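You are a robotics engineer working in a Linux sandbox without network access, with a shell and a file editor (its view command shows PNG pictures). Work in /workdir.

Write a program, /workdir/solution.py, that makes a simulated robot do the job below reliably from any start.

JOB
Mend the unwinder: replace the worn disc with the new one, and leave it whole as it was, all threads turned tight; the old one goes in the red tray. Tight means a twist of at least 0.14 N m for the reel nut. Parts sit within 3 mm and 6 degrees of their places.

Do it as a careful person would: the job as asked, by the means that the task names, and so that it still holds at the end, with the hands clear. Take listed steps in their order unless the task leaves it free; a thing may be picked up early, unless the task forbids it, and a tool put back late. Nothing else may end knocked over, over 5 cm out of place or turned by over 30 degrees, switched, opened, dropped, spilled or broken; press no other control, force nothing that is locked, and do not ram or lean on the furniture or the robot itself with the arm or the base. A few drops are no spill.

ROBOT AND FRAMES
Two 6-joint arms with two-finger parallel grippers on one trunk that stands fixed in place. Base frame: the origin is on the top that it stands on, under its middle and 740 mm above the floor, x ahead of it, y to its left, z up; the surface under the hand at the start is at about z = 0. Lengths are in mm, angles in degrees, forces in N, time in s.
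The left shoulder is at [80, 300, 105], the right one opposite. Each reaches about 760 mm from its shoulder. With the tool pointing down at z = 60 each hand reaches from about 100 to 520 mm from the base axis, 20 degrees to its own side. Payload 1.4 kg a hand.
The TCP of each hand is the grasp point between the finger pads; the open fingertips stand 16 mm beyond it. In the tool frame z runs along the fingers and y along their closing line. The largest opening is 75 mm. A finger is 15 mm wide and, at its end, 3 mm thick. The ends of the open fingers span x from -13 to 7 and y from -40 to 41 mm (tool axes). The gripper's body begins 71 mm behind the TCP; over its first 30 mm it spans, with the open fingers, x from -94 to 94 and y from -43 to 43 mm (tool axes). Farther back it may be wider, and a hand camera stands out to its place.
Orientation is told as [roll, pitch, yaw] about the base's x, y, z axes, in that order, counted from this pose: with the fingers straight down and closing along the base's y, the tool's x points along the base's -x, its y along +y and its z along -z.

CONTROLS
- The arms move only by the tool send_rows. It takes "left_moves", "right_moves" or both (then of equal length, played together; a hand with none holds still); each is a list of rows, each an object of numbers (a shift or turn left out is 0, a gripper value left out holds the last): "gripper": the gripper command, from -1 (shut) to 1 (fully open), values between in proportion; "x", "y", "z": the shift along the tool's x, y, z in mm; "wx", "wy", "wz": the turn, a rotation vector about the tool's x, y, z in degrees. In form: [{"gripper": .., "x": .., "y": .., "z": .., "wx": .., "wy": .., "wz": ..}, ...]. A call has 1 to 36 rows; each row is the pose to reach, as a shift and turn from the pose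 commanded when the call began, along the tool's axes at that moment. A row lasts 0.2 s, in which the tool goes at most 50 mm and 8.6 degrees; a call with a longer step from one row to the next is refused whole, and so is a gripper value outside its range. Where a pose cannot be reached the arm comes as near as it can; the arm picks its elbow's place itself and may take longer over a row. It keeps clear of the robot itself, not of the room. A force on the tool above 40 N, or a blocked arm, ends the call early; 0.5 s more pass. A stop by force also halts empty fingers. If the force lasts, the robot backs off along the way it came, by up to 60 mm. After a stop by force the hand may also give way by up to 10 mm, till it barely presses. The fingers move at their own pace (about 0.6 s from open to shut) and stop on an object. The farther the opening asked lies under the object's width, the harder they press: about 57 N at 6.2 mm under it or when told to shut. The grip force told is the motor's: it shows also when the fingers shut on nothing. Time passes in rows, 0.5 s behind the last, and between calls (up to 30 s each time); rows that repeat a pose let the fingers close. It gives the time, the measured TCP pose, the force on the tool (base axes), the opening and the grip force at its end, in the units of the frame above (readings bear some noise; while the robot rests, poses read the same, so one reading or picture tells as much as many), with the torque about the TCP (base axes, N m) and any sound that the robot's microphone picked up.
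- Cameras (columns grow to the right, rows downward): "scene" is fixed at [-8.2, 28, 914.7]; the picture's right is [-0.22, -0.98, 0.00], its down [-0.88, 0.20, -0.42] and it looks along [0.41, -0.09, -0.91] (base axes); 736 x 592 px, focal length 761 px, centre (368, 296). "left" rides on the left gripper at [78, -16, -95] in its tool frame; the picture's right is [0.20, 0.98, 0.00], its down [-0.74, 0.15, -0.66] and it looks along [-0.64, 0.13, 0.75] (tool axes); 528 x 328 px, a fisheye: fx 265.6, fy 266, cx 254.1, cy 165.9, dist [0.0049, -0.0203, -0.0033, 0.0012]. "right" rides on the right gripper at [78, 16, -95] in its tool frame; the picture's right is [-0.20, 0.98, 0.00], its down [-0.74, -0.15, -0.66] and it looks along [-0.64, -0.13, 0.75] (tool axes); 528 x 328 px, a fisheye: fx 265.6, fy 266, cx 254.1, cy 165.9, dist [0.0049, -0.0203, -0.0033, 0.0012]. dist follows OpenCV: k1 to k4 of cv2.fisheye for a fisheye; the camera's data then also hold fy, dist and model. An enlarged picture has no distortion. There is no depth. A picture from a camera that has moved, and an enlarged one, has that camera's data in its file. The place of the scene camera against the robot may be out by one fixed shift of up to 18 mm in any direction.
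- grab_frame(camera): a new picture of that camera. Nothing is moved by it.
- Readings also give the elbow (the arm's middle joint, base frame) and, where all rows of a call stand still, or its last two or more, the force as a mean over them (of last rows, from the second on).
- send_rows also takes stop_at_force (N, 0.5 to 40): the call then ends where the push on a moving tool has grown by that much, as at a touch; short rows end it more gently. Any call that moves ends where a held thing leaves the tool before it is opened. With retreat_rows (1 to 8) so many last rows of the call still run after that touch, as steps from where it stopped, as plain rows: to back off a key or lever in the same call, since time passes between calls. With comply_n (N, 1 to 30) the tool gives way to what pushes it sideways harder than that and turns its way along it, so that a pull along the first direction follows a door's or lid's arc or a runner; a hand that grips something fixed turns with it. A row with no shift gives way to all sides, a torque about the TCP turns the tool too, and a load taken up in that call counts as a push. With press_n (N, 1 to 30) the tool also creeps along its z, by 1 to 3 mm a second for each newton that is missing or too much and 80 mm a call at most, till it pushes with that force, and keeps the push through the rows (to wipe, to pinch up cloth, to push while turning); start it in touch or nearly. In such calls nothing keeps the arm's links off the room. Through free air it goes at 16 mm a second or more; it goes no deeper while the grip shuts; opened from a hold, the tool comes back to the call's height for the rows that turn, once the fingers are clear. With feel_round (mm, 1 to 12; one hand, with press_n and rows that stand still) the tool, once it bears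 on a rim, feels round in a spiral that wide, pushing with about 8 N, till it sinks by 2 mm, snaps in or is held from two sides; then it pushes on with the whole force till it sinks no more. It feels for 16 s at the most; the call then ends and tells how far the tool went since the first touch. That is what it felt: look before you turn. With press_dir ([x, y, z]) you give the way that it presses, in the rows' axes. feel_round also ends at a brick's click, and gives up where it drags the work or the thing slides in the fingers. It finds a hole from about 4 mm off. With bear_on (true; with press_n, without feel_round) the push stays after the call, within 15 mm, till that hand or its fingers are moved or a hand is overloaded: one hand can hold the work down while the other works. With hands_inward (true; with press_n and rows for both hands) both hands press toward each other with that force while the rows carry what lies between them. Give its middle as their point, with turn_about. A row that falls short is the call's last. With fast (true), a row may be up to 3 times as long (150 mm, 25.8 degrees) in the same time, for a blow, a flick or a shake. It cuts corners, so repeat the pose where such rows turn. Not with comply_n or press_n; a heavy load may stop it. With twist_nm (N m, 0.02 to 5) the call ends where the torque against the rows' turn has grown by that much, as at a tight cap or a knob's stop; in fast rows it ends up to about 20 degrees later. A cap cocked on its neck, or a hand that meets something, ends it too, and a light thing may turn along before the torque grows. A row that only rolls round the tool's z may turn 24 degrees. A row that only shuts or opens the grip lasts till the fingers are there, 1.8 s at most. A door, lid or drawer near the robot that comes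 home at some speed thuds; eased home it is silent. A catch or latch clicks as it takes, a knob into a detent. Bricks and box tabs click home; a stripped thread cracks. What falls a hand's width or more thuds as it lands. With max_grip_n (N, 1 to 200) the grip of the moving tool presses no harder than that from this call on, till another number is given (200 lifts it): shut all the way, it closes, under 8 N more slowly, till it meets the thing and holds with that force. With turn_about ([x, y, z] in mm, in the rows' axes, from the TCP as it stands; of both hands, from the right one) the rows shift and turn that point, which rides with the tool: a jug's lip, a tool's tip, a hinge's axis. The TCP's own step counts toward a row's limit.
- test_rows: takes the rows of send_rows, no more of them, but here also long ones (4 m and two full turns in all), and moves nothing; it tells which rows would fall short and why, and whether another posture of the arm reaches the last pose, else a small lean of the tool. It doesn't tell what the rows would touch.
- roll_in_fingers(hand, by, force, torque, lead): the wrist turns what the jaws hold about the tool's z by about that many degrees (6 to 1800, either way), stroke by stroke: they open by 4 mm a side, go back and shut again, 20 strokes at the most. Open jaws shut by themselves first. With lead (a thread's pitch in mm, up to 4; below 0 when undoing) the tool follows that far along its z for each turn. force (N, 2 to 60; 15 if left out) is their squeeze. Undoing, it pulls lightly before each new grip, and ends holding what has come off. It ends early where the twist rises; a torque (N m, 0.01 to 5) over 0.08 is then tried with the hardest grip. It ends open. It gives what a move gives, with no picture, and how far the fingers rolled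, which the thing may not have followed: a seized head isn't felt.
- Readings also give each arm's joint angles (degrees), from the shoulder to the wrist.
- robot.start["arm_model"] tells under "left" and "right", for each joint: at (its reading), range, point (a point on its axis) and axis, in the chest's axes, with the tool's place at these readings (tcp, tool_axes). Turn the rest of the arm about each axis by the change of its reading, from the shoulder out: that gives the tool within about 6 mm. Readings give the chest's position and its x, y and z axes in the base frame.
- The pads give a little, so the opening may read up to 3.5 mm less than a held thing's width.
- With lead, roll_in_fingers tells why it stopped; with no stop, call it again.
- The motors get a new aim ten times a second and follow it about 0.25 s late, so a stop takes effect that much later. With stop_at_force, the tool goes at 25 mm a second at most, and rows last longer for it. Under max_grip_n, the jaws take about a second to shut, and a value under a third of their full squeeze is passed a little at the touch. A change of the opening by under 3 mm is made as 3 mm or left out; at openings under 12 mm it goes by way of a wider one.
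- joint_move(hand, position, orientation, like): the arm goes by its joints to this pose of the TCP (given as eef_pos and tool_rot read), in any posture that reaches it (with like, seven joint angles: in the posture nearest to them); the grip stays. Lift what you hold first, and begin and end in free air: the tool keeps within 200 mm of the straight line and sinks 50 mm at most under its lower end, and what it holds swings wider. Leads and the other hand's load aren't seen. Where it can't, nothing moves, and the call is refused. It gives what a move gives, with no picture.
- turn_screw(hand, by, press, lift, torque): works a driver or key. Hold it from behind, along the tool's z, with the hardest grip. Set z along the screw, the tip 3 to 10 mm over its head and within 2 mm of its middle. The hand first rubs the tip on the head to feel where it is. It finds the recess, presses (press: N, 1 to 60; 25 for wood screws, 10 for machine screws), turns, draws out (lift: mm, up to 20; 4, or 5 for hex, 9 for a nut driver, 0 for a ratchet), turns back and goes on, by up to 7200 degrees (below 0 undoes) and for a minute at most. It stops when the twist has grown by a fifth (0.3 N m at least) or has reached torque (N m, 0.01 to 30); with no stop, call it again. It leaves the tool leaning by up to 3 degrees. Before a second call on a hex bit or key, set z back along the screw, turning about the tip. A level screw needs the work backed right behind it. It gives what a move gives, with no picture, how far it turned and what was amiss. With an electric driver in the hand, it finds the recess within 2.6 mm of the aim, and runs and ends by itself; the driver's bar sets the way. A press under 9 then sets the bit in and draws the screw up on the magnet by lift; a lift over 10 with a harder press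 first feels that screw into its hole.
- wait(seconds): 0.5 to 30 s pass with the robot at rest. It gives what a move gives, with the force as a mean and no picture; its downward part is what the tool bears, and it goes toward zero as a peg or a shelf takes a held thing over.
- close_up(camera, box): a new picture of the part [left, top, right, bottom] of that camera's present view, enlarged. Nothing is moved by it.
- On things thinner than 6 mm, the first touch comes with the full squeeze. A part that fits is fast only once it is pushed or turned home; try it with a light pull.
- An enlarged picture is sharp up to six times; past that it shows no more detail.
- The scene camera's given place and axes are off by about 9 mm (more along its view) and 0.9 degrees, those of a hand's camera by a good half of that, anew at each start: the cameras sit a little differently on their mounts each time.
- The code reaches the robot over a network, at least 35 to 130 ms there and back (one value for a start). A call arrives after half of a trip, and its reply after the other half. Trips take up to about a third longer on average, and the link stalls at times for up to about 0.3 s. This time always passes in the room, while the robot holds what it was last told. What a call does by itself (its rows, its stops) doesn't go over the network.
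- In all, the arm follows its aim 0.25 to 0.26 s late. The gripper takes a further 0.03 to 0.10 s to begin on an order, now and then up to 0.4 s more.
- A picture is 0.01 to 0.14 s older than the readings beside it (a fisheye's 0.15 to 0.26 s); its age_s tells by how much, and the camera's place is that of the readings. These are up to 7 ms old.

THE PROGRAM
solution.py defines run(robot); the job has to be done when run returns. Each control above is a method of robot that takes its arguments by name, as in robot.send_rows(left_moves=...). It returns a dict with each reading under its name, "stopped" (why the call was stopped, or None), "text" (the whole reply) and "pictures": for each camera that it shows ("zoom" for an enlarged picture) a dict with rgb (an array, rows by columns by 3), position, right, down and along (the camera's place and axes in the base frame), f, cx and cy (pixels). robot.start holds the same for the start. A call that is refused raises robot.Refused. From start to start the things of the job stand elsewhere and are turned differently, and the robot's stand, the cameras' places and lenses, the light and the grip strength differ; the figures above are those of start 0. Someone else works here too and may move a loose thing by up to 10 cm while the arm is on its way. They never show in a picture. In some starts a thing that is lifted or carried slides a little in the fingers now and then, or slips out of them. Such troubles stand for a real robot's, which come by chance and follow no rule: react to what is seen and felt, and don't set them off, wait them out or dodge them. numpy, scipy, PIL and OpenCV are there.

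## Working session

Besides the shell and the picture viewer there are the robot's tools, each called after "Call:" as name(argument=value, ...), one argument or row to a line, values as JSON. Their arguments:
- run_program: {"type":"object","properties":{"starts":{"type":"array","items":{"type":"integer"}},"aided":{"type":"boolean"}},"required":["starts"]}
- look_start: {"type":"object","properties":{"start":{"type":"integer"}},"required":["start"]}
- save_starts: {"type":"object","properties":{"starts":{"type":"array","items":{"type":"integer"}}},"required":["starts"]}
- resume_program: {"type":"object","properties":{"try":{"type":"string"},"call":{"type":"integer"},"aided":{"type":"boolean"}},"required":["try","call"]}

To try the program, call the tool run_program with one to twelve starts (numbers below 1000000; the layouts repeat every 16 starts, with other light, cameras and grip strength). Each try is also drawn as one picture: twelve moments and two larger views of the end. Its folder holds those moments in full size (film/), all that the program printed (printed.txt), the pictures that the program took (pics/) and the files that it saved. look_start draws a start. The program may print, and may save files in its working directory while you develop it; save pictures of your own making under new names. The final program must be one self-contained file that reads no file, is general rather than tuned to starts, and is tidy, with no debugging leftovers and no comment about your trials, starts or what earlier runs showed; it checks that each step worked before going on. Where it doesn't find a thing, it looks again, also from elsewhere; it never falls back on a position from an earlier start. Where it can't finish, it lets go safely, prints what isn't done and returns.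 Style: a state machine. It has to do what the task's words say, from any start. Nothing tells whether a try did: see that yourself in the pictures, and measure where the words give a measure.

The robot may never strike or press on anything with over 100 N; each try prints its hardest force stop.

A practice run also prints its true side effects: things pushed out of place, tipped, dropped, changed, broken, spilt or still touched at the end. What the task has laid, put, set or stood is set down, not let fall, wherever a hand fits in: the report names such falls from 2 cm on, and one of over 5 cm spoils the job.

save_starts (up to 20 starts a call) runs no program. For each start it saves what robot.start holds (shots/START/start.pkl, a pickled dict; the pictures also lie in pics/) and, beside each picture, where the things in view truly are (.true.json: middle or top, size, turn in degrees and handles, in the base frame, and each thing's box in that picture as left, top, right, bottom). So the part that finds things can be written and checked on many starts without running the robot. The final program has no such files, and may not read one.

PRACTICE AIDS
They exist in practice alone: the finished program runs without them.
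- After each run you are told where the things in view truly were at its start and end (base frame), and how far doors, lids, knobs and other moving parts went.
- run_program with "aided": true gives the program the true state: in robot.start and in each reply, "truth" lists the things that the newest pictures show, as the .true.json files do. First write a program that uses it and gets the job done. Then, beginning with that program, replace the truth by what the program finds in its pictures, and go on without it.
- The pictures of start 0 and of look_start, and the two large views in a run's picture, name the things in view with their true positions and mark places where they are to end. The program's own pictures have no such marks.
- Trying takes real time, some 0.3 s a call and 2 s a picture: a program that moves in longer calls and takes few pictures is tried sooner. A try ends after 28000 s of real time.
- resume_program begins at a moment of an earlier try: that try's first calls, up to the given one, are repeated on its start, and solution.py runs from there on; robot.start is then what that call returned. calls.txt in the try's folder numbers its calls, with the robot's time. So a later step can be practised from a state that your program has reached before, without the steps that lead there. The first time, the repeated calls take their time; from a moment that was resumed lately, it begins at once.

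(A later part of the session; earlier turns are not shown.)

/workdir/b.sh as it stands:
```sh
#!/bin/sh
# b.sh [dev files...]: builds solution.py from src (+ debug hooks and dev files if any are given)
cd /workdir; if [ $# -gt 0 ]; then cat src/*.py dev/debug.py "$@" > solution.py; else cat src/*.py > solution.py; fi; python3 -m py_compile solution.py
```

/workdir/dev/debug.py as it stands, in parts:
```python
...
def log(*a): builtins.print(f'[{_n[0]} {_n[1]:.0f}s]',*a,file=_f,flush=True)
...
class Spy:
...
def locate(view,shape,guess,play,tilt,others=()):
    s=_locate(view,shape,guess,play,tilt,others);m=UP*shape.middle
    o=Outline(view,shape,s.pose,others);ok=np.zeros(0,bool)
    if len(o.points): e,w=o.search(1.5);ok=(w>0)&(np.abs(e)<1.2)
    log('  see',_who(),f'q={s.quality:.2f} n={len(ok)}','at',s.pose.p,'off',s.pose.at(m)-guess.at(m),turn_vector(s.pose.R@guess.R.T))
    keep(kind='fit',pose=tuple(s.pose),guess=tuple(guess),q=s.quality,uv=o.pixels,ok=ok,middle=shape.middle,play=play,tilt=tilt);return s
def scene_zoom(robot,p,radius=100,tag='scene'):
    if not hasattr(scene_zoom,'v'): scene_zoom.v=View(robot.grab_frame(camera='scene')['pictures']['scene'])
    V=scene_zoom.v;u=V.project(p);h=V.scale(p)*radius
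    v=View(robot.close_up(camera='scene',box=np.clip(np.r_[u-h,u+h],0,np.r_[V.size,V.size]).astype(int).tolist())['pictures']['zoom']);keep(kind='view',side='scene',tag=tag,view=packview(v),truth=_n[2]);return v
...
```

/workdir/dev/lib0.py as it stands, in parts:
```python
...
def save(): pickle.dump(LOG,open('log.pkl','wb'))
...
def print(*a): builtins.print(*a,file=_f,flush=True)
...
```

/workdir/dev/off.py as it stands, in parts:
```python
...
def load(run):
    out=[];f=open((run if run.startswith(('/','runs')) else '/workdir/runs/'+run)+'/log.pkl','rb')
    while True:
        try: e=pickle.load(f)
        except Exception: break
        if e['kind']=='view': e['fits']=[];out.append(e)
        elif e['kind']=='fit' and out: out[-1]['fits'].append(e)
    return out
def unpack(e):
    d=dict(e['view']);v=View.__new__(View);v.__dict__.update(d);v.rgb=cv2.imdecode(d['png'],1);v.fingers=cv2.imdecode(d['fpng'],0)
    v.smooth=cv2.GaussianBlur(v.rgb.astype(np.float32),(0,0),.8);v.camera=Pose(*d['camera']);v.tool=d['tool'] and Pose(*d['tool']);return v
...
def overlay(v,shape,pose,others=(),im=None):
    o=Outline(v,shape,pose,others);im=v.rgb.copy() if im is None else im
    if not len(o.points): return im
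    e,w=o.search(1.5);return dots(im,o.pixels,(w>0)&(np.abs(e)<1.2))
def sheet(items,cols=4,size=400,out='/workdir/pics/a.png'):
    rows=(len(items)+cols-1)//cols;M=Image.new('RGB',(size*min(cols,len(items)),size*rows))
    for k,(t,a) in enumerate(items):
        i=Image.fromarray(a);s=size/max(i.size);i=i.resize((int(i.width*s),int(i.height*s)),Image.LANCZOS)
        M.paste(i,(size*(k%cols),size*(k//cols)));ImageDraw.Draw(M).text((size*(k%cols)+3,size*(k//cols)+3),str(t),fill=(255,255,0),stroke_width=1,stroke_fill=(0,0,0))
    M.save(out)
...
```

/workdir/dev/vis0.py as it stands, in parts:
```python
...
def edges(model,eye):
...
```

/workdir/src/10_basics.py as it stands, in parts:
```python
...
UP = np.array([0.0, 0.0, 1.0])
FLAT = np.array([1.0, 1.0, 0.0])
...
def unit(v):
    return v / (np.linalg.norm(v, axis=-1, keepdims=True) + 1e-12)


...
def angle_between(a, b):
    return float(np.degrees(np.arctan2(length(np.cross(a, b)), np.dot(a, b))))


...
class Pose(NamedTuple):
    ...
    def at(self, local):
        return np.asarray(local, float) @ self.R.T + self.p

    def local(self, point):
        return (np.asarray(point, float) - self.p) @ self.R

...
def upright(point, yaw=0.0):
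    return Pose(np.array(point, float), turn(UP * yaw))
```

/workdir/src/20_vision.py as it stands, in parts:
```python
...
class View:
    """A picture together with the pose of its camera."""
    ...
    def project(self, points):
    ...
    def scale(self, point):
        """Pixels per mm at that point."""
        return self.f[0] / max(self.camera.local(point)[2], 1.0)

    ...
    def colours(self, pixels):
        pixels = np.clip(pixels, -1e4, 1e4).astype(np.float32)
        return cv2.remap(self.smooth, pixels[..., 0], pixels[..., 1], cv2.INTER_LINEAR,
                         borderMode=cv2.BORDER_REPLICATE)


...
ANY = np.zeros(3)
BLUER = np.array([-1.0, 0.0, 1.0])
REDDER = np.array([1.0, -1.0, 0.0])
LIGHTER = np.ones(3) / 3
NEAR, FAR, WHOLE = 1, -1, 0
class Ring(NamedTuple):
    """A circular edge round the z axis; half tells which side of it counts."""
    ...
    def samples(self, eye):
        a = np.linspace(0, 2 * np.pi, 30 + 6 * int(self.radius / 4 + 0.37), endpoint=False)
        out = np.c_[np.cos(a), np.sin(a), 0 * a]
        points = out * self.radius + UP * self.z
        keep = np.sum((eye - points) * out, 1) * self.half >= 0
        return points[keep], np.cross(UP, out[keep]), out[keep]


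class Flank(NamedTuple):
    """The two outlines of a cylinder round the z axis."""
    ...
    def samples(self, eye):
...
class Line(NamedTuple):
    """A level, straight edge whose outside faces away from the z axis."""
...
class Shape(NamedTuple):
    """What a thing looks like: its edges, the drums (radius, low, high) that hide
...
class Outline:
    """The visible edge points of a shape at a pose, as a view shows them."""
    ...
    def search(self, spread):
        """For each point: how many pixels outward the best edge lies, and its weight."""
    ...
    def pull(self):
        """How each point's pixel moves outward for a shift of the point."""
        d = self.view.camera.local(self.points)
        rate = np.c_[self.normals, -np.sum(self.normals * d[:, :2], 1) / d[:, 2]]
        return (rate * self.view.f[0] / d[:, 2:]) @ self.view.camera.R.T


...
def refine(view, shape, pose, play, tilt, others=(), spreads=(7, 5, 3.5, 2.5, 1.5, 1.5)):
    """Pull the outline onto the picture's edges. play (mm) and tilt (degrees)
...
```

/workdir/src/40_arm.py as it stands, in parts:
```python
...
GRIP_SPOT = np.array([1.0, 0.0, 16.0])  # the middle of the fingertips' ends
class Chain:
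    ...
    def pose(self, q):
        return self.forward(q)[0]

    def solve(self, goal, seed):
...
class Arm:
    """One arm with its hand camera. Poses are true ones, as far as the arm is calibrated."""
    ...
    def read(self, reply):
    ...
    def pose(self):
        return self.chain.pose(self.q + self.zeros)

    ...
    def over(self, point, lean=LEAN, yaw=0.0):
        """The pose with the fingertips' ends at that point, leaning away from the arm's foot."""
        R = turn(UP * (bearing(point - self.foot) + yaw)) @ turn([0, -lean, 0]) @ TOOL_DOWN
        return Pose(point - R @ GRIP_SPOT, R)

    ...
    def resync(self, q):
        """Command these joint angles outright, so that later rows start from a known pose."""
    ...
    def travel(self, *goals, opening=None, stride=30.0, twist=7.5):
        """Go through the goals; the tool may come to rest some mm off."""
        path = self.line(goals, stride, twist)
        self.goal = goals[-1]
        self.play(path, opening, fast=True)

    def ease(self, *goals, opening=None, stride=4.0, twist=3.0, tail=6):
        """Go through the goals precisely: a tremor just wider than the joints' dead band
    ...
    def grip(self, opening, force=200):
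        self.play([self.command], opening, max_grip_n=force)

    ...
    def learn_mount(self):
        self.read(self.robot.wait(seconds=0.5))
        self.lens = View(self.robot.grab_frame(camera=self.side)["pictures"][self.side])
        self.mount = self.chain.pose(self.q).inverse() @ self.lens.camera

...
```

View /workdir/pics/a.png

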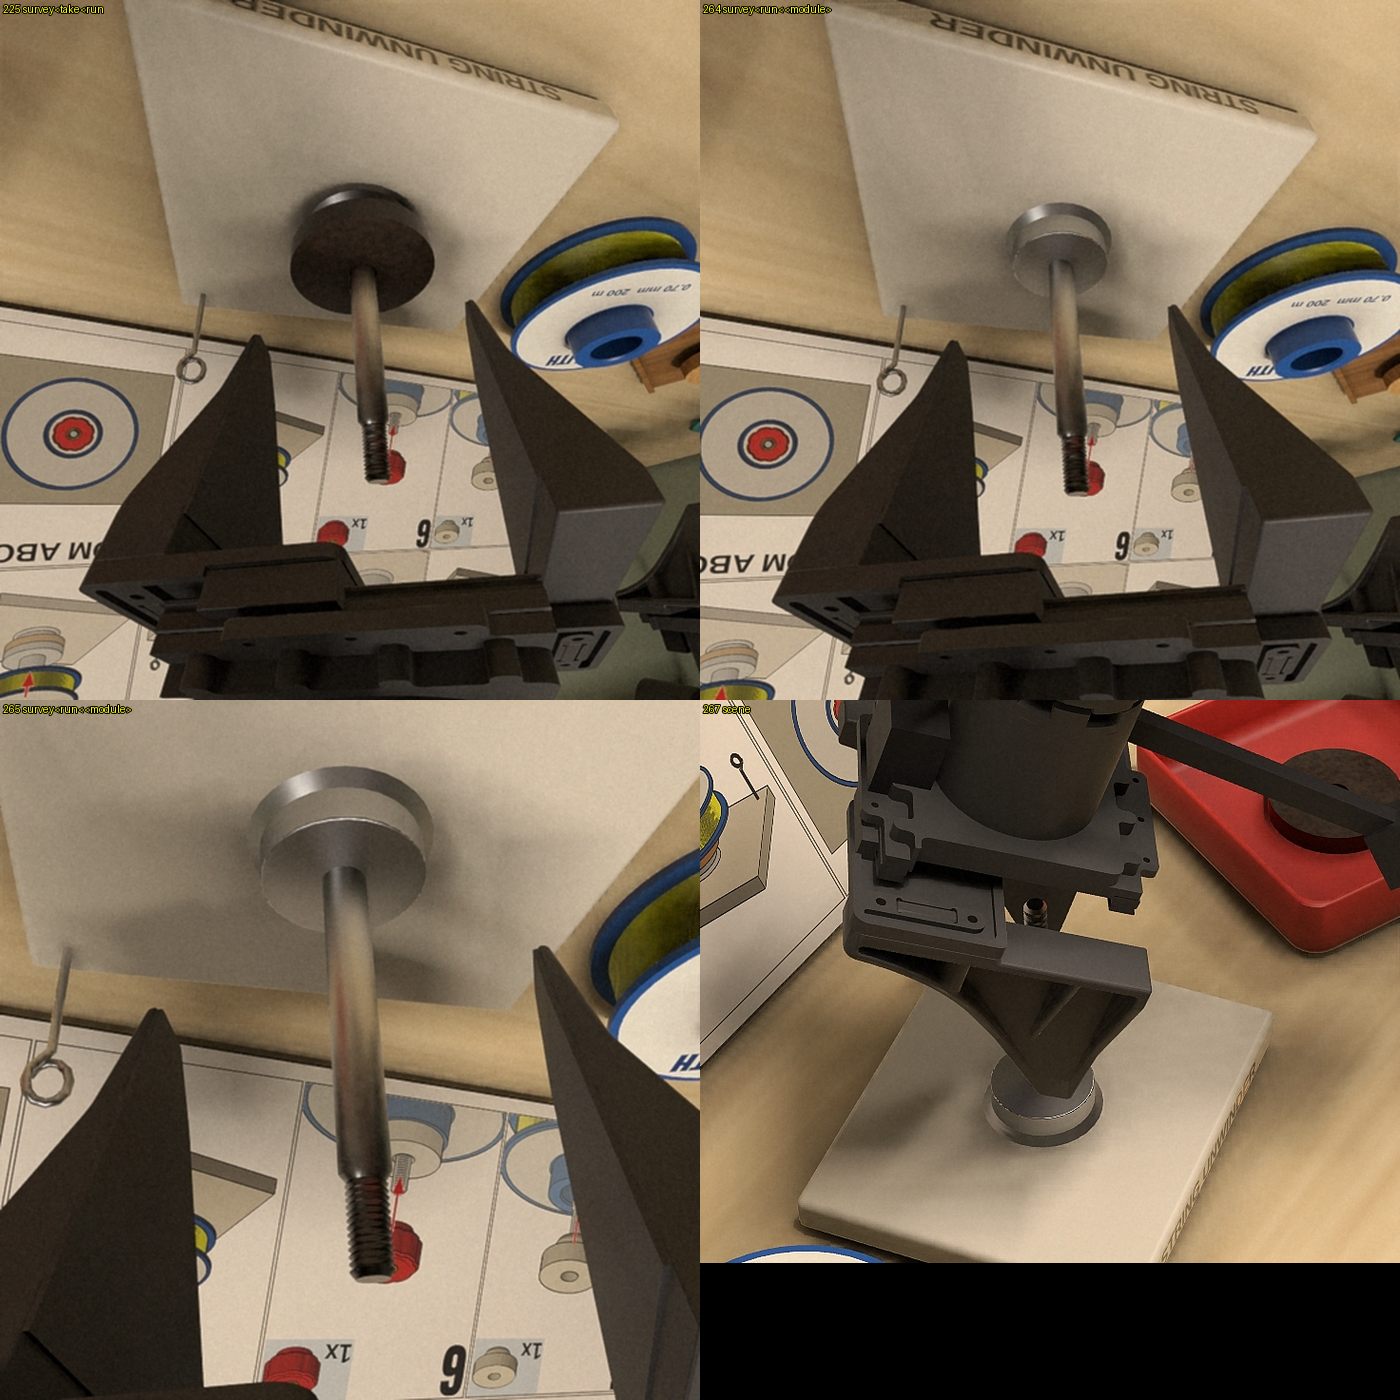

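```bash
cd /workdir && cat > dev/e9.py <<'E'
def run(robot):
    robot=Spy(robot);A=Arm(robot,'right',robot.start['arm_model']['right'],robot.start);A.learn_mount();A.resync(A.q)
    V=View(robot.start['pictures']['scene']);p=np.array([430.,-150,330])
    d=unit(p-V.camera.p);z=unit(p-A.foot)*FLAT;z=unit(z-d*(z@d))
    A.travel(A.over(A.foot+[260,40,200],30),A.over(p,80))
    for k,x in enumerate((d,np.cross(d,z),-np.cross(d,z))):
        R=np.c_[x,np.cross(z,x),z];P=Pose(p+z*55,R)
        if k==2: A.travel(Pose(p+z*55,np.c_[d,np.cross(z,d),z]))
        A.travel(P);A.ease(P)
        for w in (75,54):
            A.grip(w);robot.wait(seconds=.5);v=scene_zoom(robot,p,105);log(k,w,'scale',v.scale(p),v.project(A.pose.at([[0,0,0],[0,0,-71]])))
E
./b.sh dev/e9.py
```

```text
(no output)
```

Call:
run_program(
  starts=[0],
  aided=true,
)

```text
start 0: the program ran to its end; ended at 40 s after 30 calls; force stops 0; side effects: none; picture: runs/011_start0/film.png
truly, at the start (base frame, mm): unwinder base middle [370.0, 29.0, 59.0], turned -66.0 degrees; new disc middle [352.0, 233.0, 21.0], turned 79.0 degrees; string reel middle [370.0, 29.0, 70.0], turned -66.0 degrees; centring bush middle [370.0, 29.0, 93.0], turned -66.0 degrees; reel nut middle [370.0, 29.0, 112.0], turned -66.0 degrees; worn disc middle [370.0, 29.0, 35.0], turned -66.0 degrees; red tray top [337.0, -252.0, 4.0], turned 79.0 degrees; spares board middle [352.0, 233.0, 8.0], turned -101.0 degrees; red tray middle [337.0, -252.0, 15.0], turned -101.0 degrees; towel middle [355.0, 529.0, 22.0], its own corners [[264.0, 512.0, 4.0], [318.0, 578.0, 4.0], [304.0, 613.0, 13.0], [484.0, 438.0, 10.0]], 25% lying open; red t-shirt middle [367.0, -594.0, 32.0], its own corners (two of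 the hem, then the upper outer ends) [[446.0, -590.0, 1.0], [374.0, -598.0, 1.0], [318.0, -496.0, 1.0], [422.0, -671.0, 1.0]], the middle of its top edge [283.0, -572.0, 5.0], 21% lying open; unwinder leaflet middle [615.0, -23.0, 133.0], turned -88.0 degrees
truly, at the end (base frame, mm): unwinder base middle [370.0, 29.0, 59.0], turned -66.0 degrees; new disc middle [352.0, 233.0, 21.0], turned 79.0 degrees; string reel middle [370.0, 29.0, 70.0], turned -66.0 degrees; centring bush middle [370.0, 29.0, 93.0], turned -66.0 degrees; reel nut middle [370.0, 29.0, 112.0], turned -66.0 degrees; red tray top [337.0, -252.0, 4.0], turned 79.0 degrees; spares board middle [352.0, 233.0, 8.0], turned -101.0 degrees; towel middle [355.0, 529.0, 22.0], its own corners [[264.0, 512.0, 4.0], [318.0, 578.0, 4.0], [304.0, 613.0, 13.0], [484.0, 438.0, 10.0]], 25% lying open; unwinder leaflet middle [615.0, -23.0, 133.0], turned -88.0 degrees; red tray middle [337.0, -252.0, 15.0], turned -101.0 degrees
```

```bash
cd /workdir && grep scale runs/011_start0/log.txt; python3 dev/off.py runs/011_start0 'scene' 3 560 raw
```

```text
[10 12s] 0 75 scale 2.818250981320413 [[262.9 186.8]
[13 15s] 0 54 scale 2.818250981320413 [[262.  187.1]
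[18 24s] 1 75 scale 2.818250981320413 [[261.6 189.7]
[21 26s] 1 54 scale 2.818250981320413 [[260.6 190.1]
[27 38s] 2 75 scale 2.818250981320413 [[263.9 186.3]
[30 40s] 2 54 scale 2.818250981320413 [[264.  186.1]
```

View /workdir/pics/a.png

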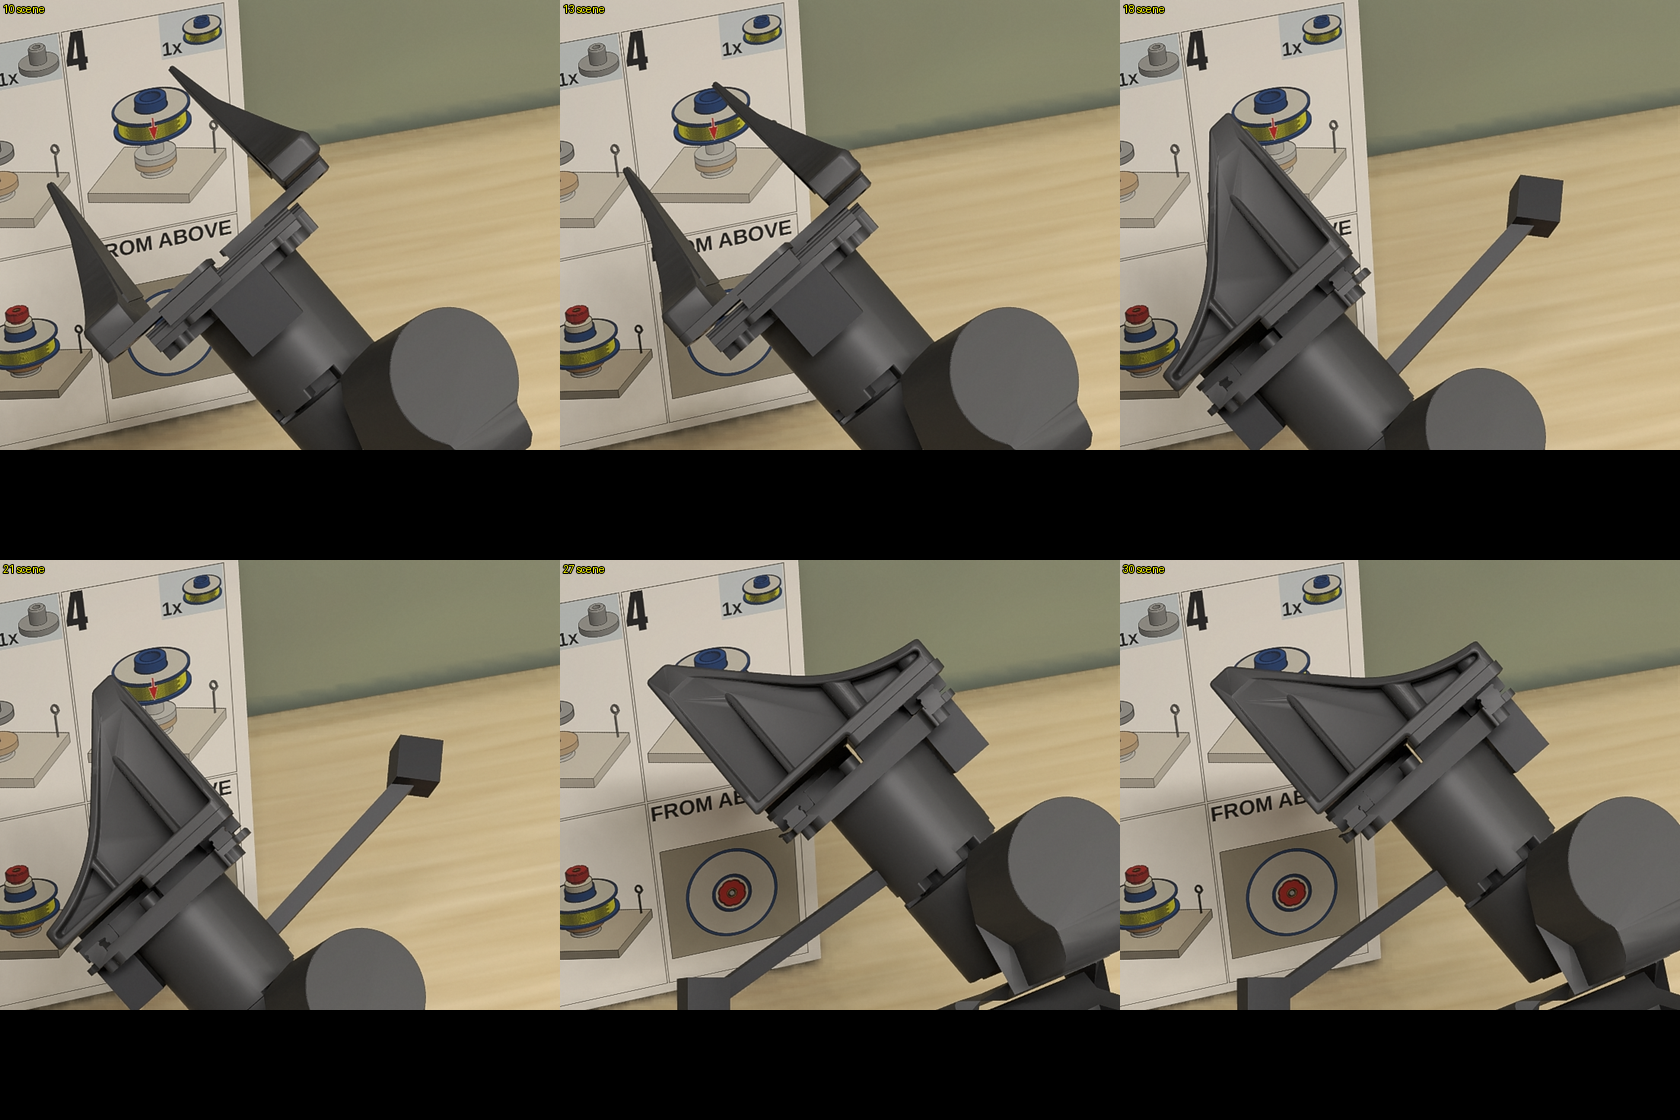

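```bash
cd /workdir && cat > dev/s1.py <<'E'
exec(open('/workdir/dev/off.py').read().split("if __name__")[0])
L={e['call']:e for r in('009_start3','010_start3') for e in load(r)}
def br(a): return (255*(a/a.max())**.7).astype(np.uint8)
sheet([(c,br(unpack(L[c]).rgb[a:b,a:b])) for c,a,b in((112,110,440),(106,120,460),(143,90,440),(197,0,528),(210,60,480),(250,0,528))],3,520)
E
python3 dev/s1.py
```

```text
(no output)
```

View /workdir/pics/a.png

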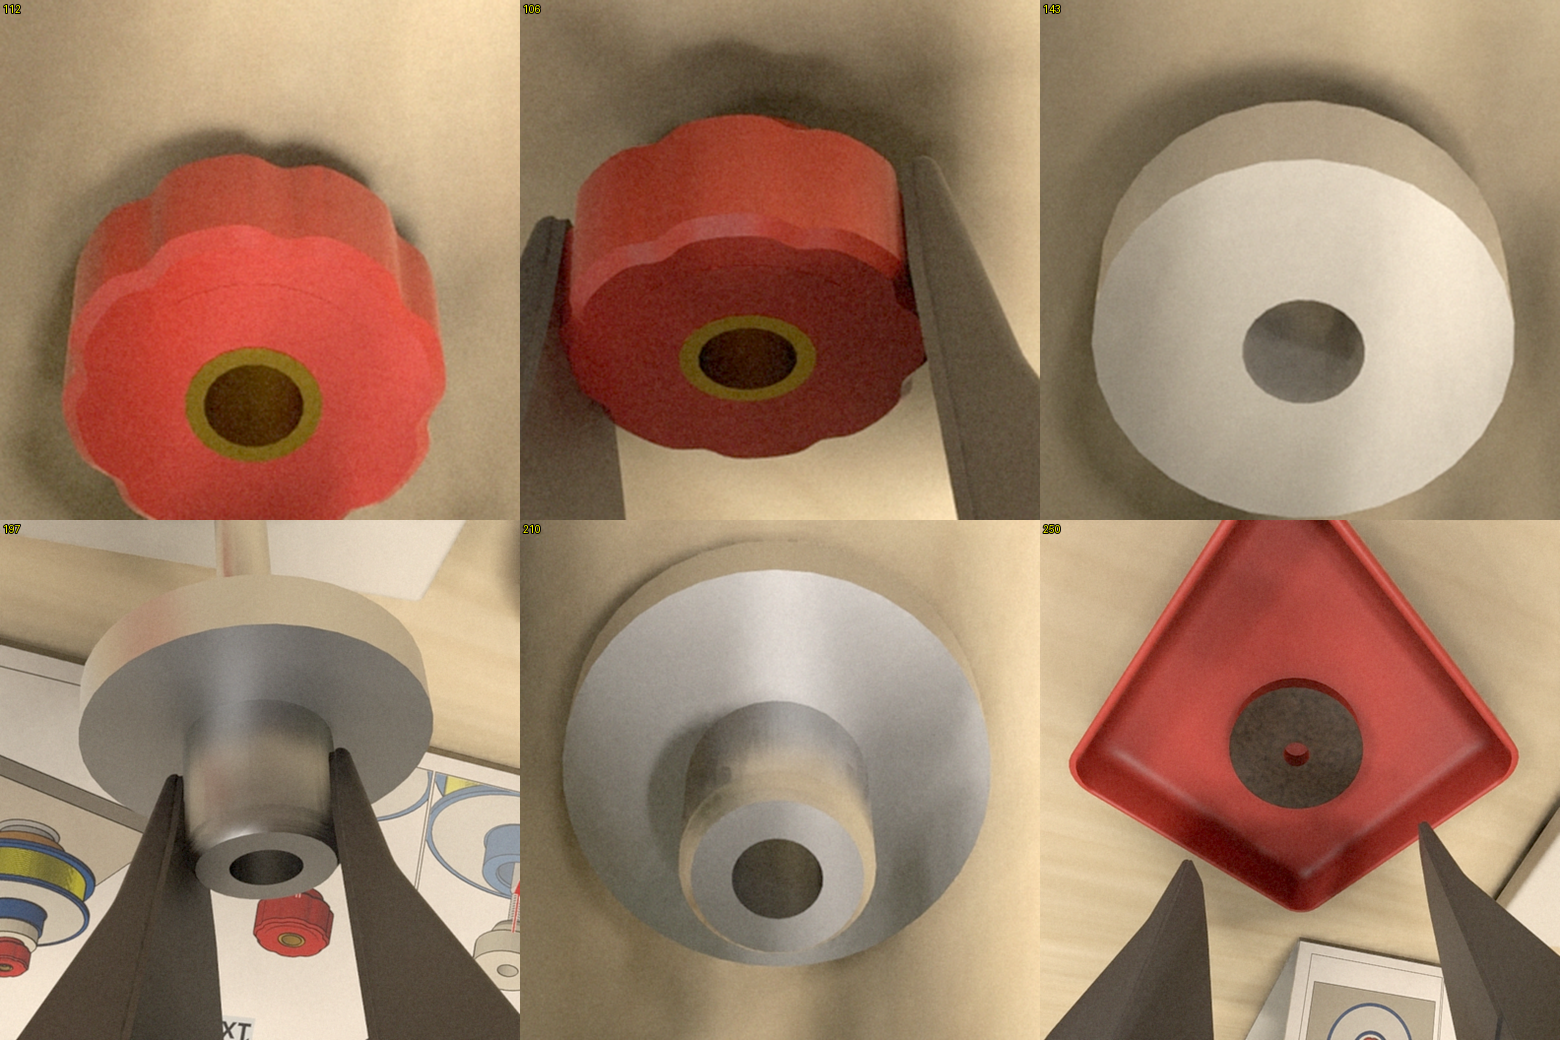

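```bash
cd /workdir && cat > dev/ba.py <<'E'
exec(open('/workdir/dev/off.py').read().split("if __name__")[0])
def bundle(obs,D,free,iters=6,tilt=20):
    """obs: list of [view,pose,build]; refines D[free] with the poses marginalised"""
    for it in range(iters):
        A=np.eye(len(free))*.05;b=np.zeros(len(free));qs=[]
        for o in obs:
            V,_,bl=o[:3];m=bl(D);tl=o[3] if len(o)>3 else tilt;s=refine(V,m,o[1],20,tl,spreads=(3,2,1.5));P=o[1]=s.pose
            O=Outline(V,m,P);e,w0=O.search(3.5 if it<2 else 1.5);w=w0/(1+(e/(3. if it<2 else .8))**2)**2
            g=O.pull();J=np.c_[g,np.radians(np.cross(O.points-P.p,g))];eye=P.local(V.camera.p);Xl=P.local(O.points);Jd=[]
            for k in free:
                ps=[x.samples(eye)[0] for x in bl({**D,k:D[k]+.001}).edges];X2=np.concatenate(ps);I2=np.repeat(np.arange(len(ps)),[len(p) for p in ps])
                j=(np.linalg.norm(Xl[:,None]-X2[None],axis=2)+1e3*(O.edge[:,None]!=I2[None])).argmin(1)
                Jd.append(np.clip(np.sum(((X2[j]-Xl)@P.R.T)*g,1)/.001,-50,50))
            Jd=np.array(Jd).T;Hi=np.linalg.inv(J.T@(J*w[:,None])+np.eye(6)*1e-3);B=Jd.T@(J*w[:,None])
            A+=Jd.T@(Jd*w[:,None])-B@Hi@B.T;b+=Jd.T@(w*e)-B@Hi@J.T@(w*e);qs.append(s.quality)
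        x=np.linalg.solve(A,b)
        for k,v in zip(free,x): D[k]+=v
    sd=np.sqrt(np.diag(np.linalg.inv(A)))*.3
    print({k:f'{D[k]:.2f}~{s:.2f}' for k,s in zip(free,sd)},'q',np.round(qs,2))
def br(a): return (255*(a/a.max())**.7).astype(np.uint8)
def views(*runs): return {e['call']:e for r in runs for e in load(r)}
E
cat > dev/s1.py <<'E'
exec(open('/workdir/dev/ba.py').read())
L=views('009_start3','010_start3')
S=Shape([Ring(5.65,18,-REDDER),Ring(4.1,18,-LIGHTER),Ring(15,17.5,REDDER,FAR),Ring(15.5,5,REDDER,NEAR)],[],12)
out=[]
for c in(112,110):
    v=unpack(L[c]);s=locate(v,S,upright([110,-70,2]),8,2);print(s.quality,s.pose.p,s.pose.axis)
    s=refine(v,Shape(S.edges[:2],[],18),s.pose,3,.3);print(s.quality,s.pose.p,s.pose.axis)
    for z in(18,5):
        a,r=np.meshgrid(np.radians(np.arange(0,360,.25)),np.arange(18,12,-.05));pts=np.dstack([r*np.cos(a),r*np.sin(a),z+0*a])
        im=br(v.colours(v.project(s.pose.at(pts))));im[::20,::6]=255;im[::4,::180]=255;out.append(im)
Image.fromarray(np.vstack(out)).save('pics/a.png')
E
python3 dev/s1.py
```

```text
0.8888888888888888 [110.85 -68.41   4.55] [0. 0. 1.]
1.0 [110.9  -68.55   4.79] [0. 0. 1.]
0.8809523809523809 [109.63 -68.27   3.16] [ 0.   -0.01  1.  ]
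1.0 [109.47 -68.69   3.5 ] [ 0.   -0.01  1.  ]
```

View /workdir/pics/a.png

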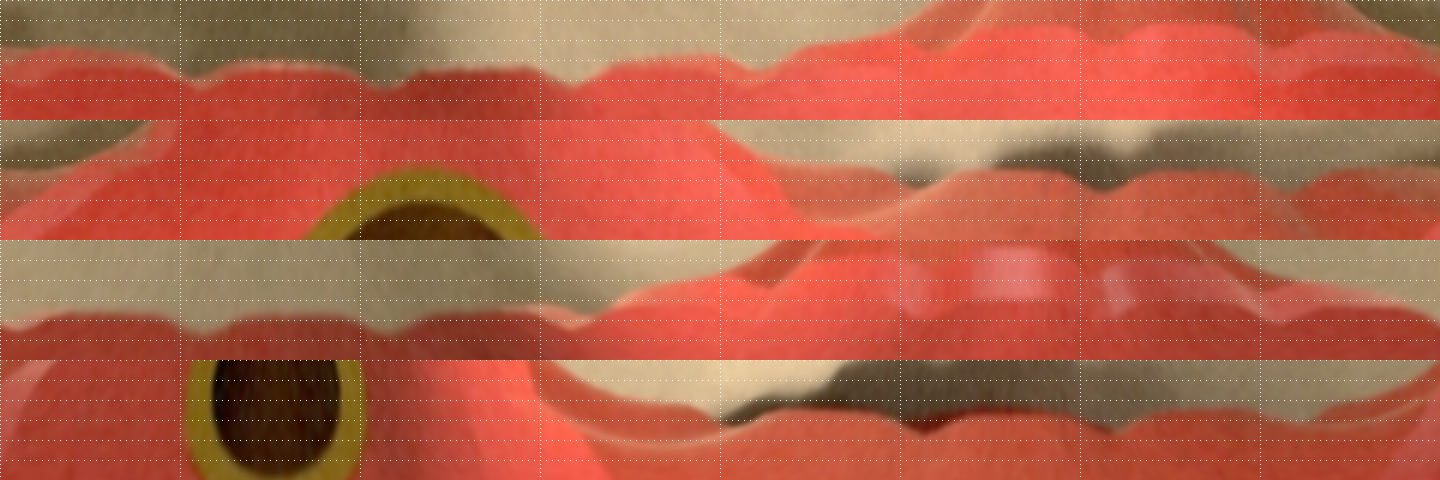

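```bash
cd /workdir && cat > dev/s2.py <<'E'
exec(open('/workdir/dev/ba.py').read())
L=views('009_start3','010_start3')
class U(pickle.Unpickler):
    def persistent_load(s,k): return None if k=='ROBOT' else globals()[k]
A,st=U(open('runs/009_start3/state_188.pkl','rb')).load();print(st.p,st.axis)
def up(S,z):
    E=[e._replace(z=e.z+z) if isinstance(e,Ring) else e._replace(low=e.low+z,high=e.high+z) for e in S.edges]
    return Shape(E,[(r,a+z,b+z) for r,a,b in S.drums],S.middle+z)
def nut(d): return Shape([Ring(d['nb'],18,-REDDER),Ring(d['nh'],18,-LIGHTER),Ring(d['nt'],18,REDDER,FAR),Ring(d['nr'],d['nz'],REDDER,NEAR),Flank(d['nr'],d['nz'],17,REDDER)],[(14.3,d['nz'],18),(10,0,5)],12)
def bush(d): return Shape([Ring(d['br'],19.4,ANY),Ring(d['bh'],19.4,ANY),Ring(d['br'],d['bz'],ANY,NEAR),Flank(d['br'],10,19,ANY)],[(d['br'],d['bz'],19.4),(11,0,9)],14)
def reel(d): return Shape([Ring(52,30.8,BLUER,FAR),Ring(d['l1'],30.8,-BLUER),Ring(d['l2'],30.8,BLUER),Ring(d['r0'],0,BLUER,NEAR),Ring(d['rn'],d['rz'],ANY),Ring(d['rb'],d['rz'],-LIGHTER)],[(51.8,0,2),(52,28.8,30.8),(d['rn'],2,d['rz'])],30)
def carrier(d): return Shape([Ring(d['cr'],9,ANY),Ring(d['cr'],d['c0'],ANY,NEAR),Ring(d['ct'],d['cz'],ANY),Ring(d['ch'],d['cz'],-LIGHTER),Flank(d['cb'],11,27,ANY)],[(d['cr'],d['c0'],9),(d['cb'],9,27),(d['ct'],27,d['cz'])],15)
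def disc(d): return Shape([Ring(d['dr'],9,ANY),Ring(d['dr'],d['d0'],ANY,NEAR),Ring(d['dh'],9,ANY),Flank(d['dr'],0,9,ANY)],[(d['dr'],d['d0'],9)],5)
def base(d):
    a,b,h=d['pa'],d['pb'],16;cs=[(a,b),(-a,b),(-a,-b),(a,-b)]
    return Shape([Line((*cs[i],h),(*cs[(i+1)%4],h),BLUER,FAR) for i in range(4)]+[Ring(d['kr'],d['kz'],ANY),Ring(d['k2'],16,-LIGHTER,NEAR),Flank(d['sr'],34,99,ANY),Flank(d['tr'],104,116,ANY),Ring(d['tt'],d['tz'],ANY)],[(d['kr'],16,d['kz']),(d['sr'],30,101),(d['tr'],101,116.5)],60)
D=dict(nb=5.65,nh=4.1,nt=14.4,nr=15.5,nz=5,br=18,bh=5.5,bz=9.4,l1=49.2,l2=22.5,r0=52,rn=20,rb=12.5,rz=44,cr=27,c0=0,ct=10.3,cz=31,ch=5.5,cb=11.5,dr=27,d0=0,dh=5.5,pa=75,pb=65,kr=20,kz=30,k2=23,sr=5,tr=4,tt=3,tz=118.5,z1=30,z2=39,z3=48,z4=83)
def stn(n):
    def f(d):
        Ss=[base(d)]+[up(g(d),d[z]) for g,z in((disc,'z1'),(carrier,'z2'),(reel,'z3'),(bush,'z4'))[:n]]
        return Shape(sum((s.edges for s in Ss),[]),sum((s.drums for s in Ss),[]),70)
    return f
items=[]
def go(bl,lst,free,tilt=20):
    obs=[]
    for c,g in lst:
        v=unpack(L[c]);b=bl
        if isinstance(g,int): b,G=stn(g),st
        elif isinstance(g,float): G=upright(v.tool.at(GRIP_SPOT)-UP*g)
        else: G=upright(g)
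        obs.append([v,locate(v,b(D),G,8,2).pose,b])
    bundle(obs,D,free.split(),tilt=tilt)
    print('  ',[(c,*np.round(o[1].p,1).tolist(),round(angle_between(o[1].axis,UP),1)) for (c,_),o in zip(lst,obs)][:9])
    for (c,_),o in list(zip(lst,obs))[::2 if bl else 3]: items.append((c,overlay(o[0],o[2](D),o[1])))
go(nut,[(106,4.),(110,(110,-70,2)),(112,(110,-70,2))],'nb nh nt nz')
go(bush,[(130,12.5),(137,12.5),(141,(160,-10,2)),(143,(160,-10,2))],'bh bz')
go(reel,[(161,34.5),(169,34.5),(173,(285,30,2)),(175,(285,30,2))],'l1 l2 r0 rn rb rz')
go(carrier,[(197,15.),(204,15.),(208,(200,70,2)),(210,(200,70,2))],'c0 ct cz ch cb')
go(disc,[(235,2.),(243,2.),(247,(280,-332,5)),(249,(280,-332,5))],'d0 dh')
go(None,[(c,0) for c in(255,256,258,259,261,262,264,265)]+[(c,1) for c in(216,217,219,220,222,223,225,226)]+[(c,2) for c in(179,180,182,183,185,186)]+[(c,3) for c in(147,150,153,154)]+[(c,4) for c in(116,119,122,123)],'pa pb kr kz k2 sr tr tt tz z1 z2 z3 z4 dr cr br',2)
sheet(items,5,320)
E
python3 dev/s2.py
```

```text
[ 286.6  -123.95    0.22] [-0. -0.  1.]
{'nb': '5.55~0.01', 'nh': '4.00~0.01', 'nt': '14.11~0.02', 'nz': '5.87~0.03'} q [0.92 0.9  0.9 ]
   [(106, 109.7, -74.0, 12.2, 9.5), (110, 108.4, -71.3, 5.6, 0.4), (112, 111.3, -70.2, 7.4, 0.5)]
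{'bh': '5.23~0.00', 'bz': '9.85~0.01'} q [0.98 1.   1.   1.  ]
   [(130, 281.0, -127.6, 131.2, 0.1), (137, 157.6, -15.7, 14.3, 0.1), (141, 157.5, -15.8, 8.2, 0.5), (143, 162.2, -14.7, 10.6, 0.4)]
{'l1': '49.18~0.01', 'l2': '22.50~0.01', 'r0': '51.90~0.01', 'rn': '20.78~0.02', 'rb': '12.72~0.01', 'rz': '43.75~0.01'} q [0.8  0.82 0.86 0.85]
   [(161, 285.2, -125.4, 127.6, 0.3), (169, 284.3, 28.7, 9.4, 0.1), (173, 284.5, 29.8, 2.5, 0.4), (175, 285.7, 30.0, 3.1, 0.3)]
{'c0': '0.24~0.01', 'ct': '10.11~0.01', 'cz': '30.24~0.01', 'ch': '5.32~0.00', 'cb': '11.59~0.01'} q [0.97 1.   0.93 0.93]
   [(197, 280.2, -128.1, 124.1, 0.6), (204, 197.5, 64.0, 12.4, 0.2), (208, 198.3, 64.8, 8.4, 0.7), (210, 201.4, 66.0, 11.3, 0.6)]
{'d0': '0.29~0.01', 'dh': '5.33~0.00'} q [0.97 1.   0.99 0.98]
   [(235, 278.6, -128.7, 130.6, 3.6), (243, 271.5, -330.8, 20.0, 3.7), (247, 273.9, -334.0, 8.1, 0.5), (249, 275.5, -337.3, 10.7, 0.5)]
{'pa': '74.58~0.03', 'pb': '64.34~0.03', 'kr': '18.85~0.01', 'kz': '28.35~0.03', 'k2': '22.39~0.02', 'sr': '4.90~0.00', 'tr': '3.78~0.01', 'tt': '2.97~0.00', 'tz': '117.94~0.04', 'z1': '30.39~0.03', 'z2': '39.09~0.03', 'z3': '47.02~0.04', 'z4': '82.16~0.05', 'dr': '27.31~0.01', 'cr': '27.26~0.01', 'br': '19.10~0.01'} q [0.76 0.74 0.76 0.71 0.81 0.75 0.83 0.78 0.71 0.74 0.82 0.87 0.69 0.78 0.75 0.77 0.76 0.78 0.7  0.78 0.72 0.83 0.78 0.84 0.86 0.82 0.84 0.86 0.9  0.86]
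   [(255, 288.5, -122.2, -0.3, 0.1), (256, 288.6, -122.2, -0.3, 0.2), (258, 289.4, -124.4, 0.1, 0.1), (259, 289.3, -124.5, 0.1, 0.1), (261, 289.2, -122.6, -0.6, 0.1), (262, 289.2, -122.6, -0.6, 0.1), (264, 287.7, -123.0, 1.2, 0.4), (265, 288.0, -122.8, 0.8, 0.3), (216, 287.3, -125.3, 2.9, 0.1)]
```

View /workdir/pics/a.png

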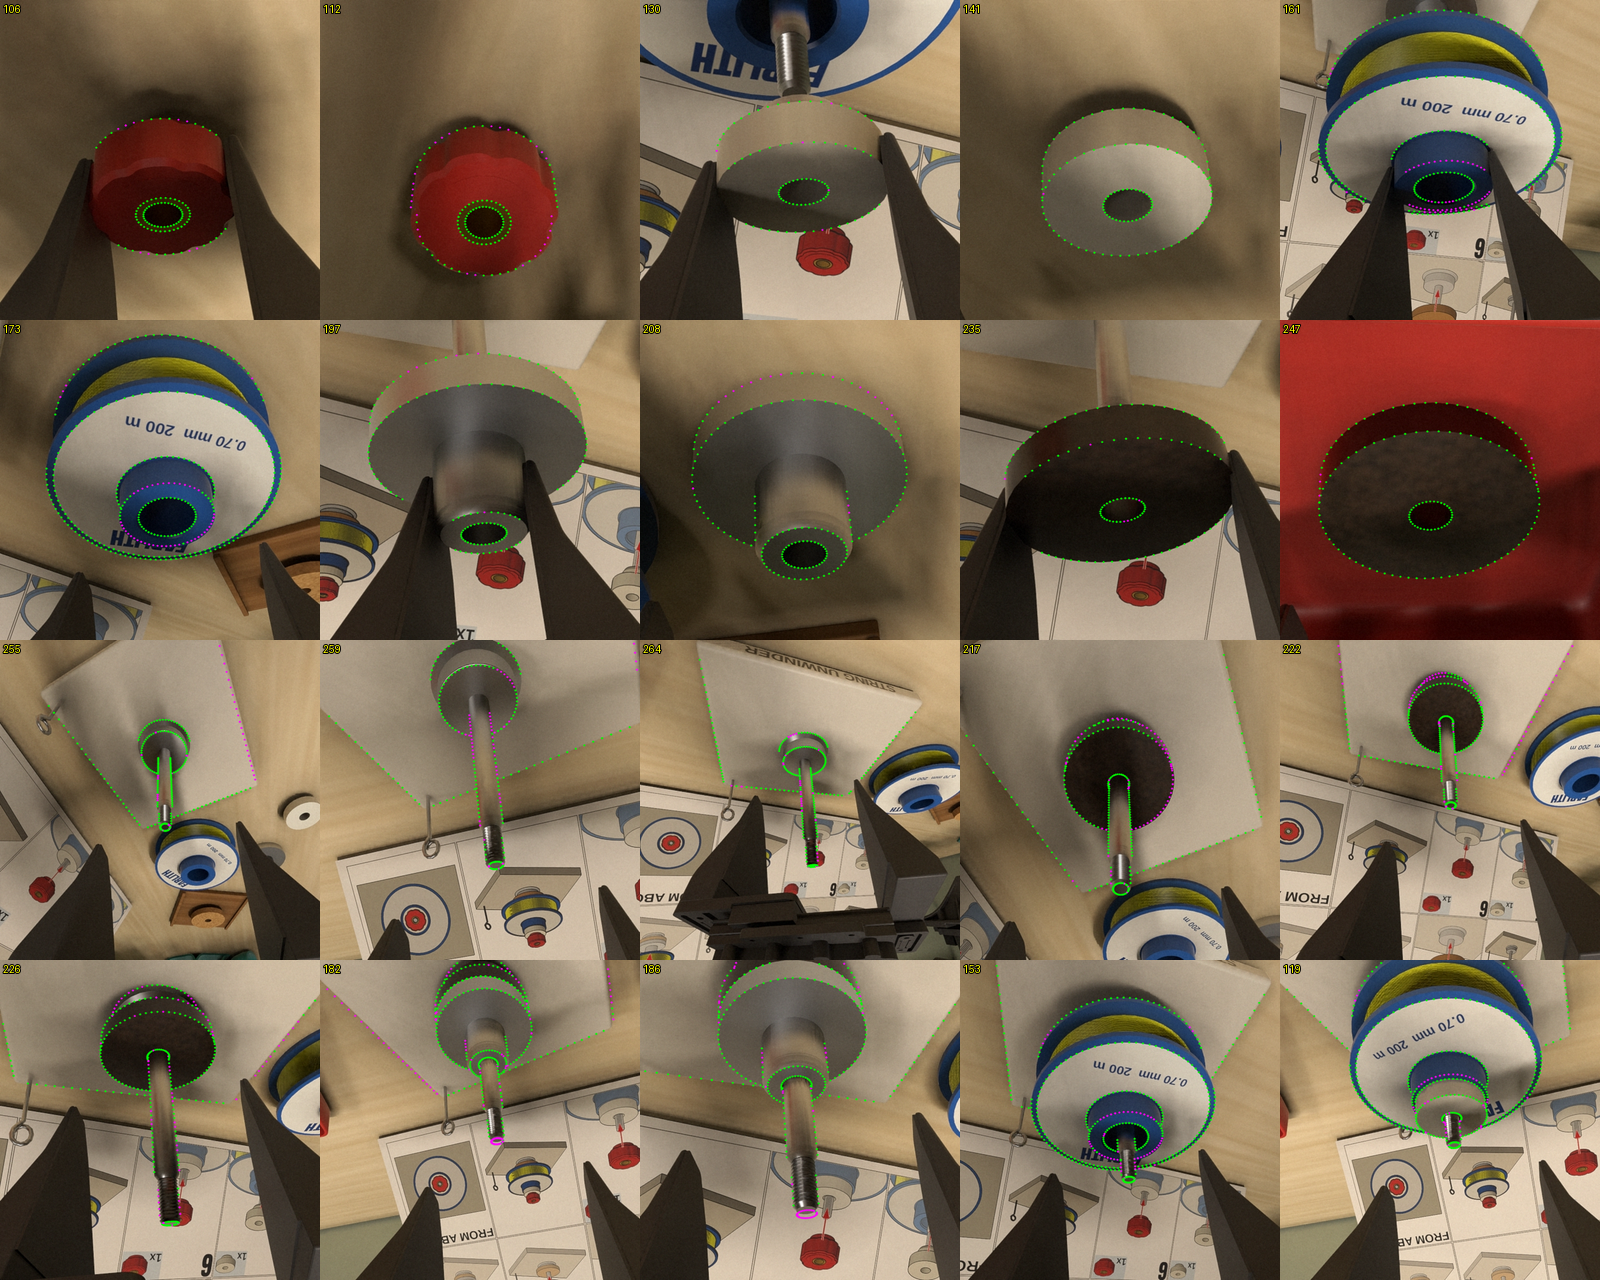

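```bash
cd /workdir && sed -i 's/^D=dict.*/D=dict(nb=5.73,nh=4.13,nt=14.6,nr=16,nz=5.5,br=18.9,bh=5.5,bz=9.4,l1=49.2,l2=22.5,r0=52,rn=21,rb=12.8,rz=44,cr=27.9,c0=0,ct=10.45,cz=31,ch=5.5,cb=12,dr=27.9,d0=0,dh=5.5,pa=74.6,pb=64.6,kr=19.9,kz=30,k2=23,sr=5,tr=3.85,tt=3,tz=118.5,z1=30,z2=39,z3=48,z4=83,ph=16)/; s/d\[.pb.\],16;/d["pb"],d["ph"];/; s/pa pb kr kz k2 sr tr tt tz z1 z2 z3 z4 dr cr br/pa pb ph kr kz k2 sr tr tt tz z4 dr cr br rn rz/' dev/s2.py && python3 dev/s2.py
```

```text
[ 286.6  -123.95    0.22] [-0. -0.  1.]
{'nb': '5.74~0.01', 'nh': '4.13~0.01', 'nt': '14.62~0.02', 'nz': '5.46~0.03'} q [0.92 0.9  0.91]
   [(106, 111.2, -70.4, 10.1, 9.4), (110, 109.8, -67.7, 2.6, 0.3), (112, 110.5, -67.2, 3.0, 0.5)]
{'bh': '5.50~0.00', 'bz': '9.37~0.01'} q [0.99 1.   0.99 0.98]
   [(130, 286.3, -124.8, 127.6, 0.1), (137, 160.5, -10.5, 10.8, 0.1), (141, 160.3, -10.6, 3.3, 0.5), (143, 161.5, -9.9, 3.7, 0.5)]
{'l1': '49.18~0.01', 'l2': '22.50~0.01', 'r0': '51.91~0.01', 'rn': '21.04~0.01', 'rb': '12.80~0.02', 'rz': '44.28~0.02'} q [0.75 0.76 0.85 0.89]
   [(161, 285.3, -125.4, 127.6, 0.3), (169, 284.3, 28.7, 9.4, 0.1), (173, 284.5, 29.8, 2.6, 0.4), (175, 285.7, 29.9, 3.2, 0.2)]
{'c0': '-0.05~0.01', 'ct': '10.45~0.01', 'cz': '30.95~0.01', 'ch': '5.50~0.00', 'cb': '11.97~0.01'} q [0.97 1.   0.93 0.93]
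   [(197, 283.6, -126.3, 121.2, 0.6), (204, 199.4, 67.4, 9.6, 0.2), (208, 200.3, 68.2, 4.9, 0.7), (210, 201.1, 69.1, 5.6, 0.6)]
{'d0': '0.00~0.01', 'dh': '5.51~0.01'} q [0.97 1.   0.98 0.98]
   [(235, 282.0, -126.8, 128.2, 3.6), (243, 275.2, -332.0, 17.7, 3.7), (247, 277.6, -335.4, 4.7, 0.5), (249, 278.5, -336.4, 5.3, 0.5)]
{'pa': '75.12~0.02', 'pb': '65.28~0.02', 'ph': '16.04~0.03', 'kr': '19.15~0.01', 'kz': '28.04~0.03', 'k2': '23.00~0.02', 'sr': '5.01~0.00', 'tr': '3.90~0.01', 'tt': '2.98~0.00', 'tz': '118.85~0.01', 'z4': '83.18~0.01', 'dr': '28.03~0.01', 'cr': '28.06~0.01', 'br': '19.05~0.01', 'rn': '21.05~0.01', 'rz': '44.56~0.01'} q [0.79 0.77 0.75 0.66 0.8  0.71 0.76 0.72 0.84 0.88 0.83 0.88 0.8  0.76 0.77 0.71 0.81 0.86 0.83 0.91 0.8  0.92 0.83 0.85 0.87 0.85 0.9  0.92 0.92 0.98]
   [(255, 288.8, -120.6, -2.9, 0.2), (256, 289.0, -120.5, -3.0, 0.1), (258, 291.2, -124.9, -2.1, 0.4), (259, 291.1, -125.0, -2.0, 0.4), (261, 290.6, -121.6, -3.0, 0.4), (262, 290.5, -121.7, -3.0, 0.4), (264, 288.6, -122.6, 0.5, 0.9), (265, 289.2, -122.1, -0.3, 0.6), (216, 287.5, -123.4, -0.0, 0.2)]
```

```bash
cd /workdir && cat > dev/s3.py <<'E'
exec(open('/workdir/dev/s2.py').read().split('go(nut')[0])
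D.update(pa=74.8,pb=64.9,tz=118.6,tr=3.9,dr=27.95,cr=27.95,br=18.95)
it=[]
for c in(256,262,265):
    v=unpack(L[c]);S=base(D);S2=Shape(S.edges[:4]+S.edges[6:],S.drums,70);P=locate(v,S2,st,4,2).pose;print(P.p,P.axis*57)
    im=overlay(v,S,P,im=br(v.rgb));u=v.project(P.at(UP*26)).astype(int);it.append((c,im[max(0,u[1]-85):u[1]+85,u[0]-85:u[0]+85]))
sheet(it,3,500)
E
python3 dev/s3.py
```

```text
[ 286.6  -123.95    0.22] [-0. -0.  1.]
[ 287.92 -124.29    1.68] [ 0.03  0.03 57.  ]
[ 287.35 -123.89    0.9 ] [-0.06 -0.02 57.  ]
[ 286.66 -123.32    0.88] [-0.18 -0.09 57.  ]
```

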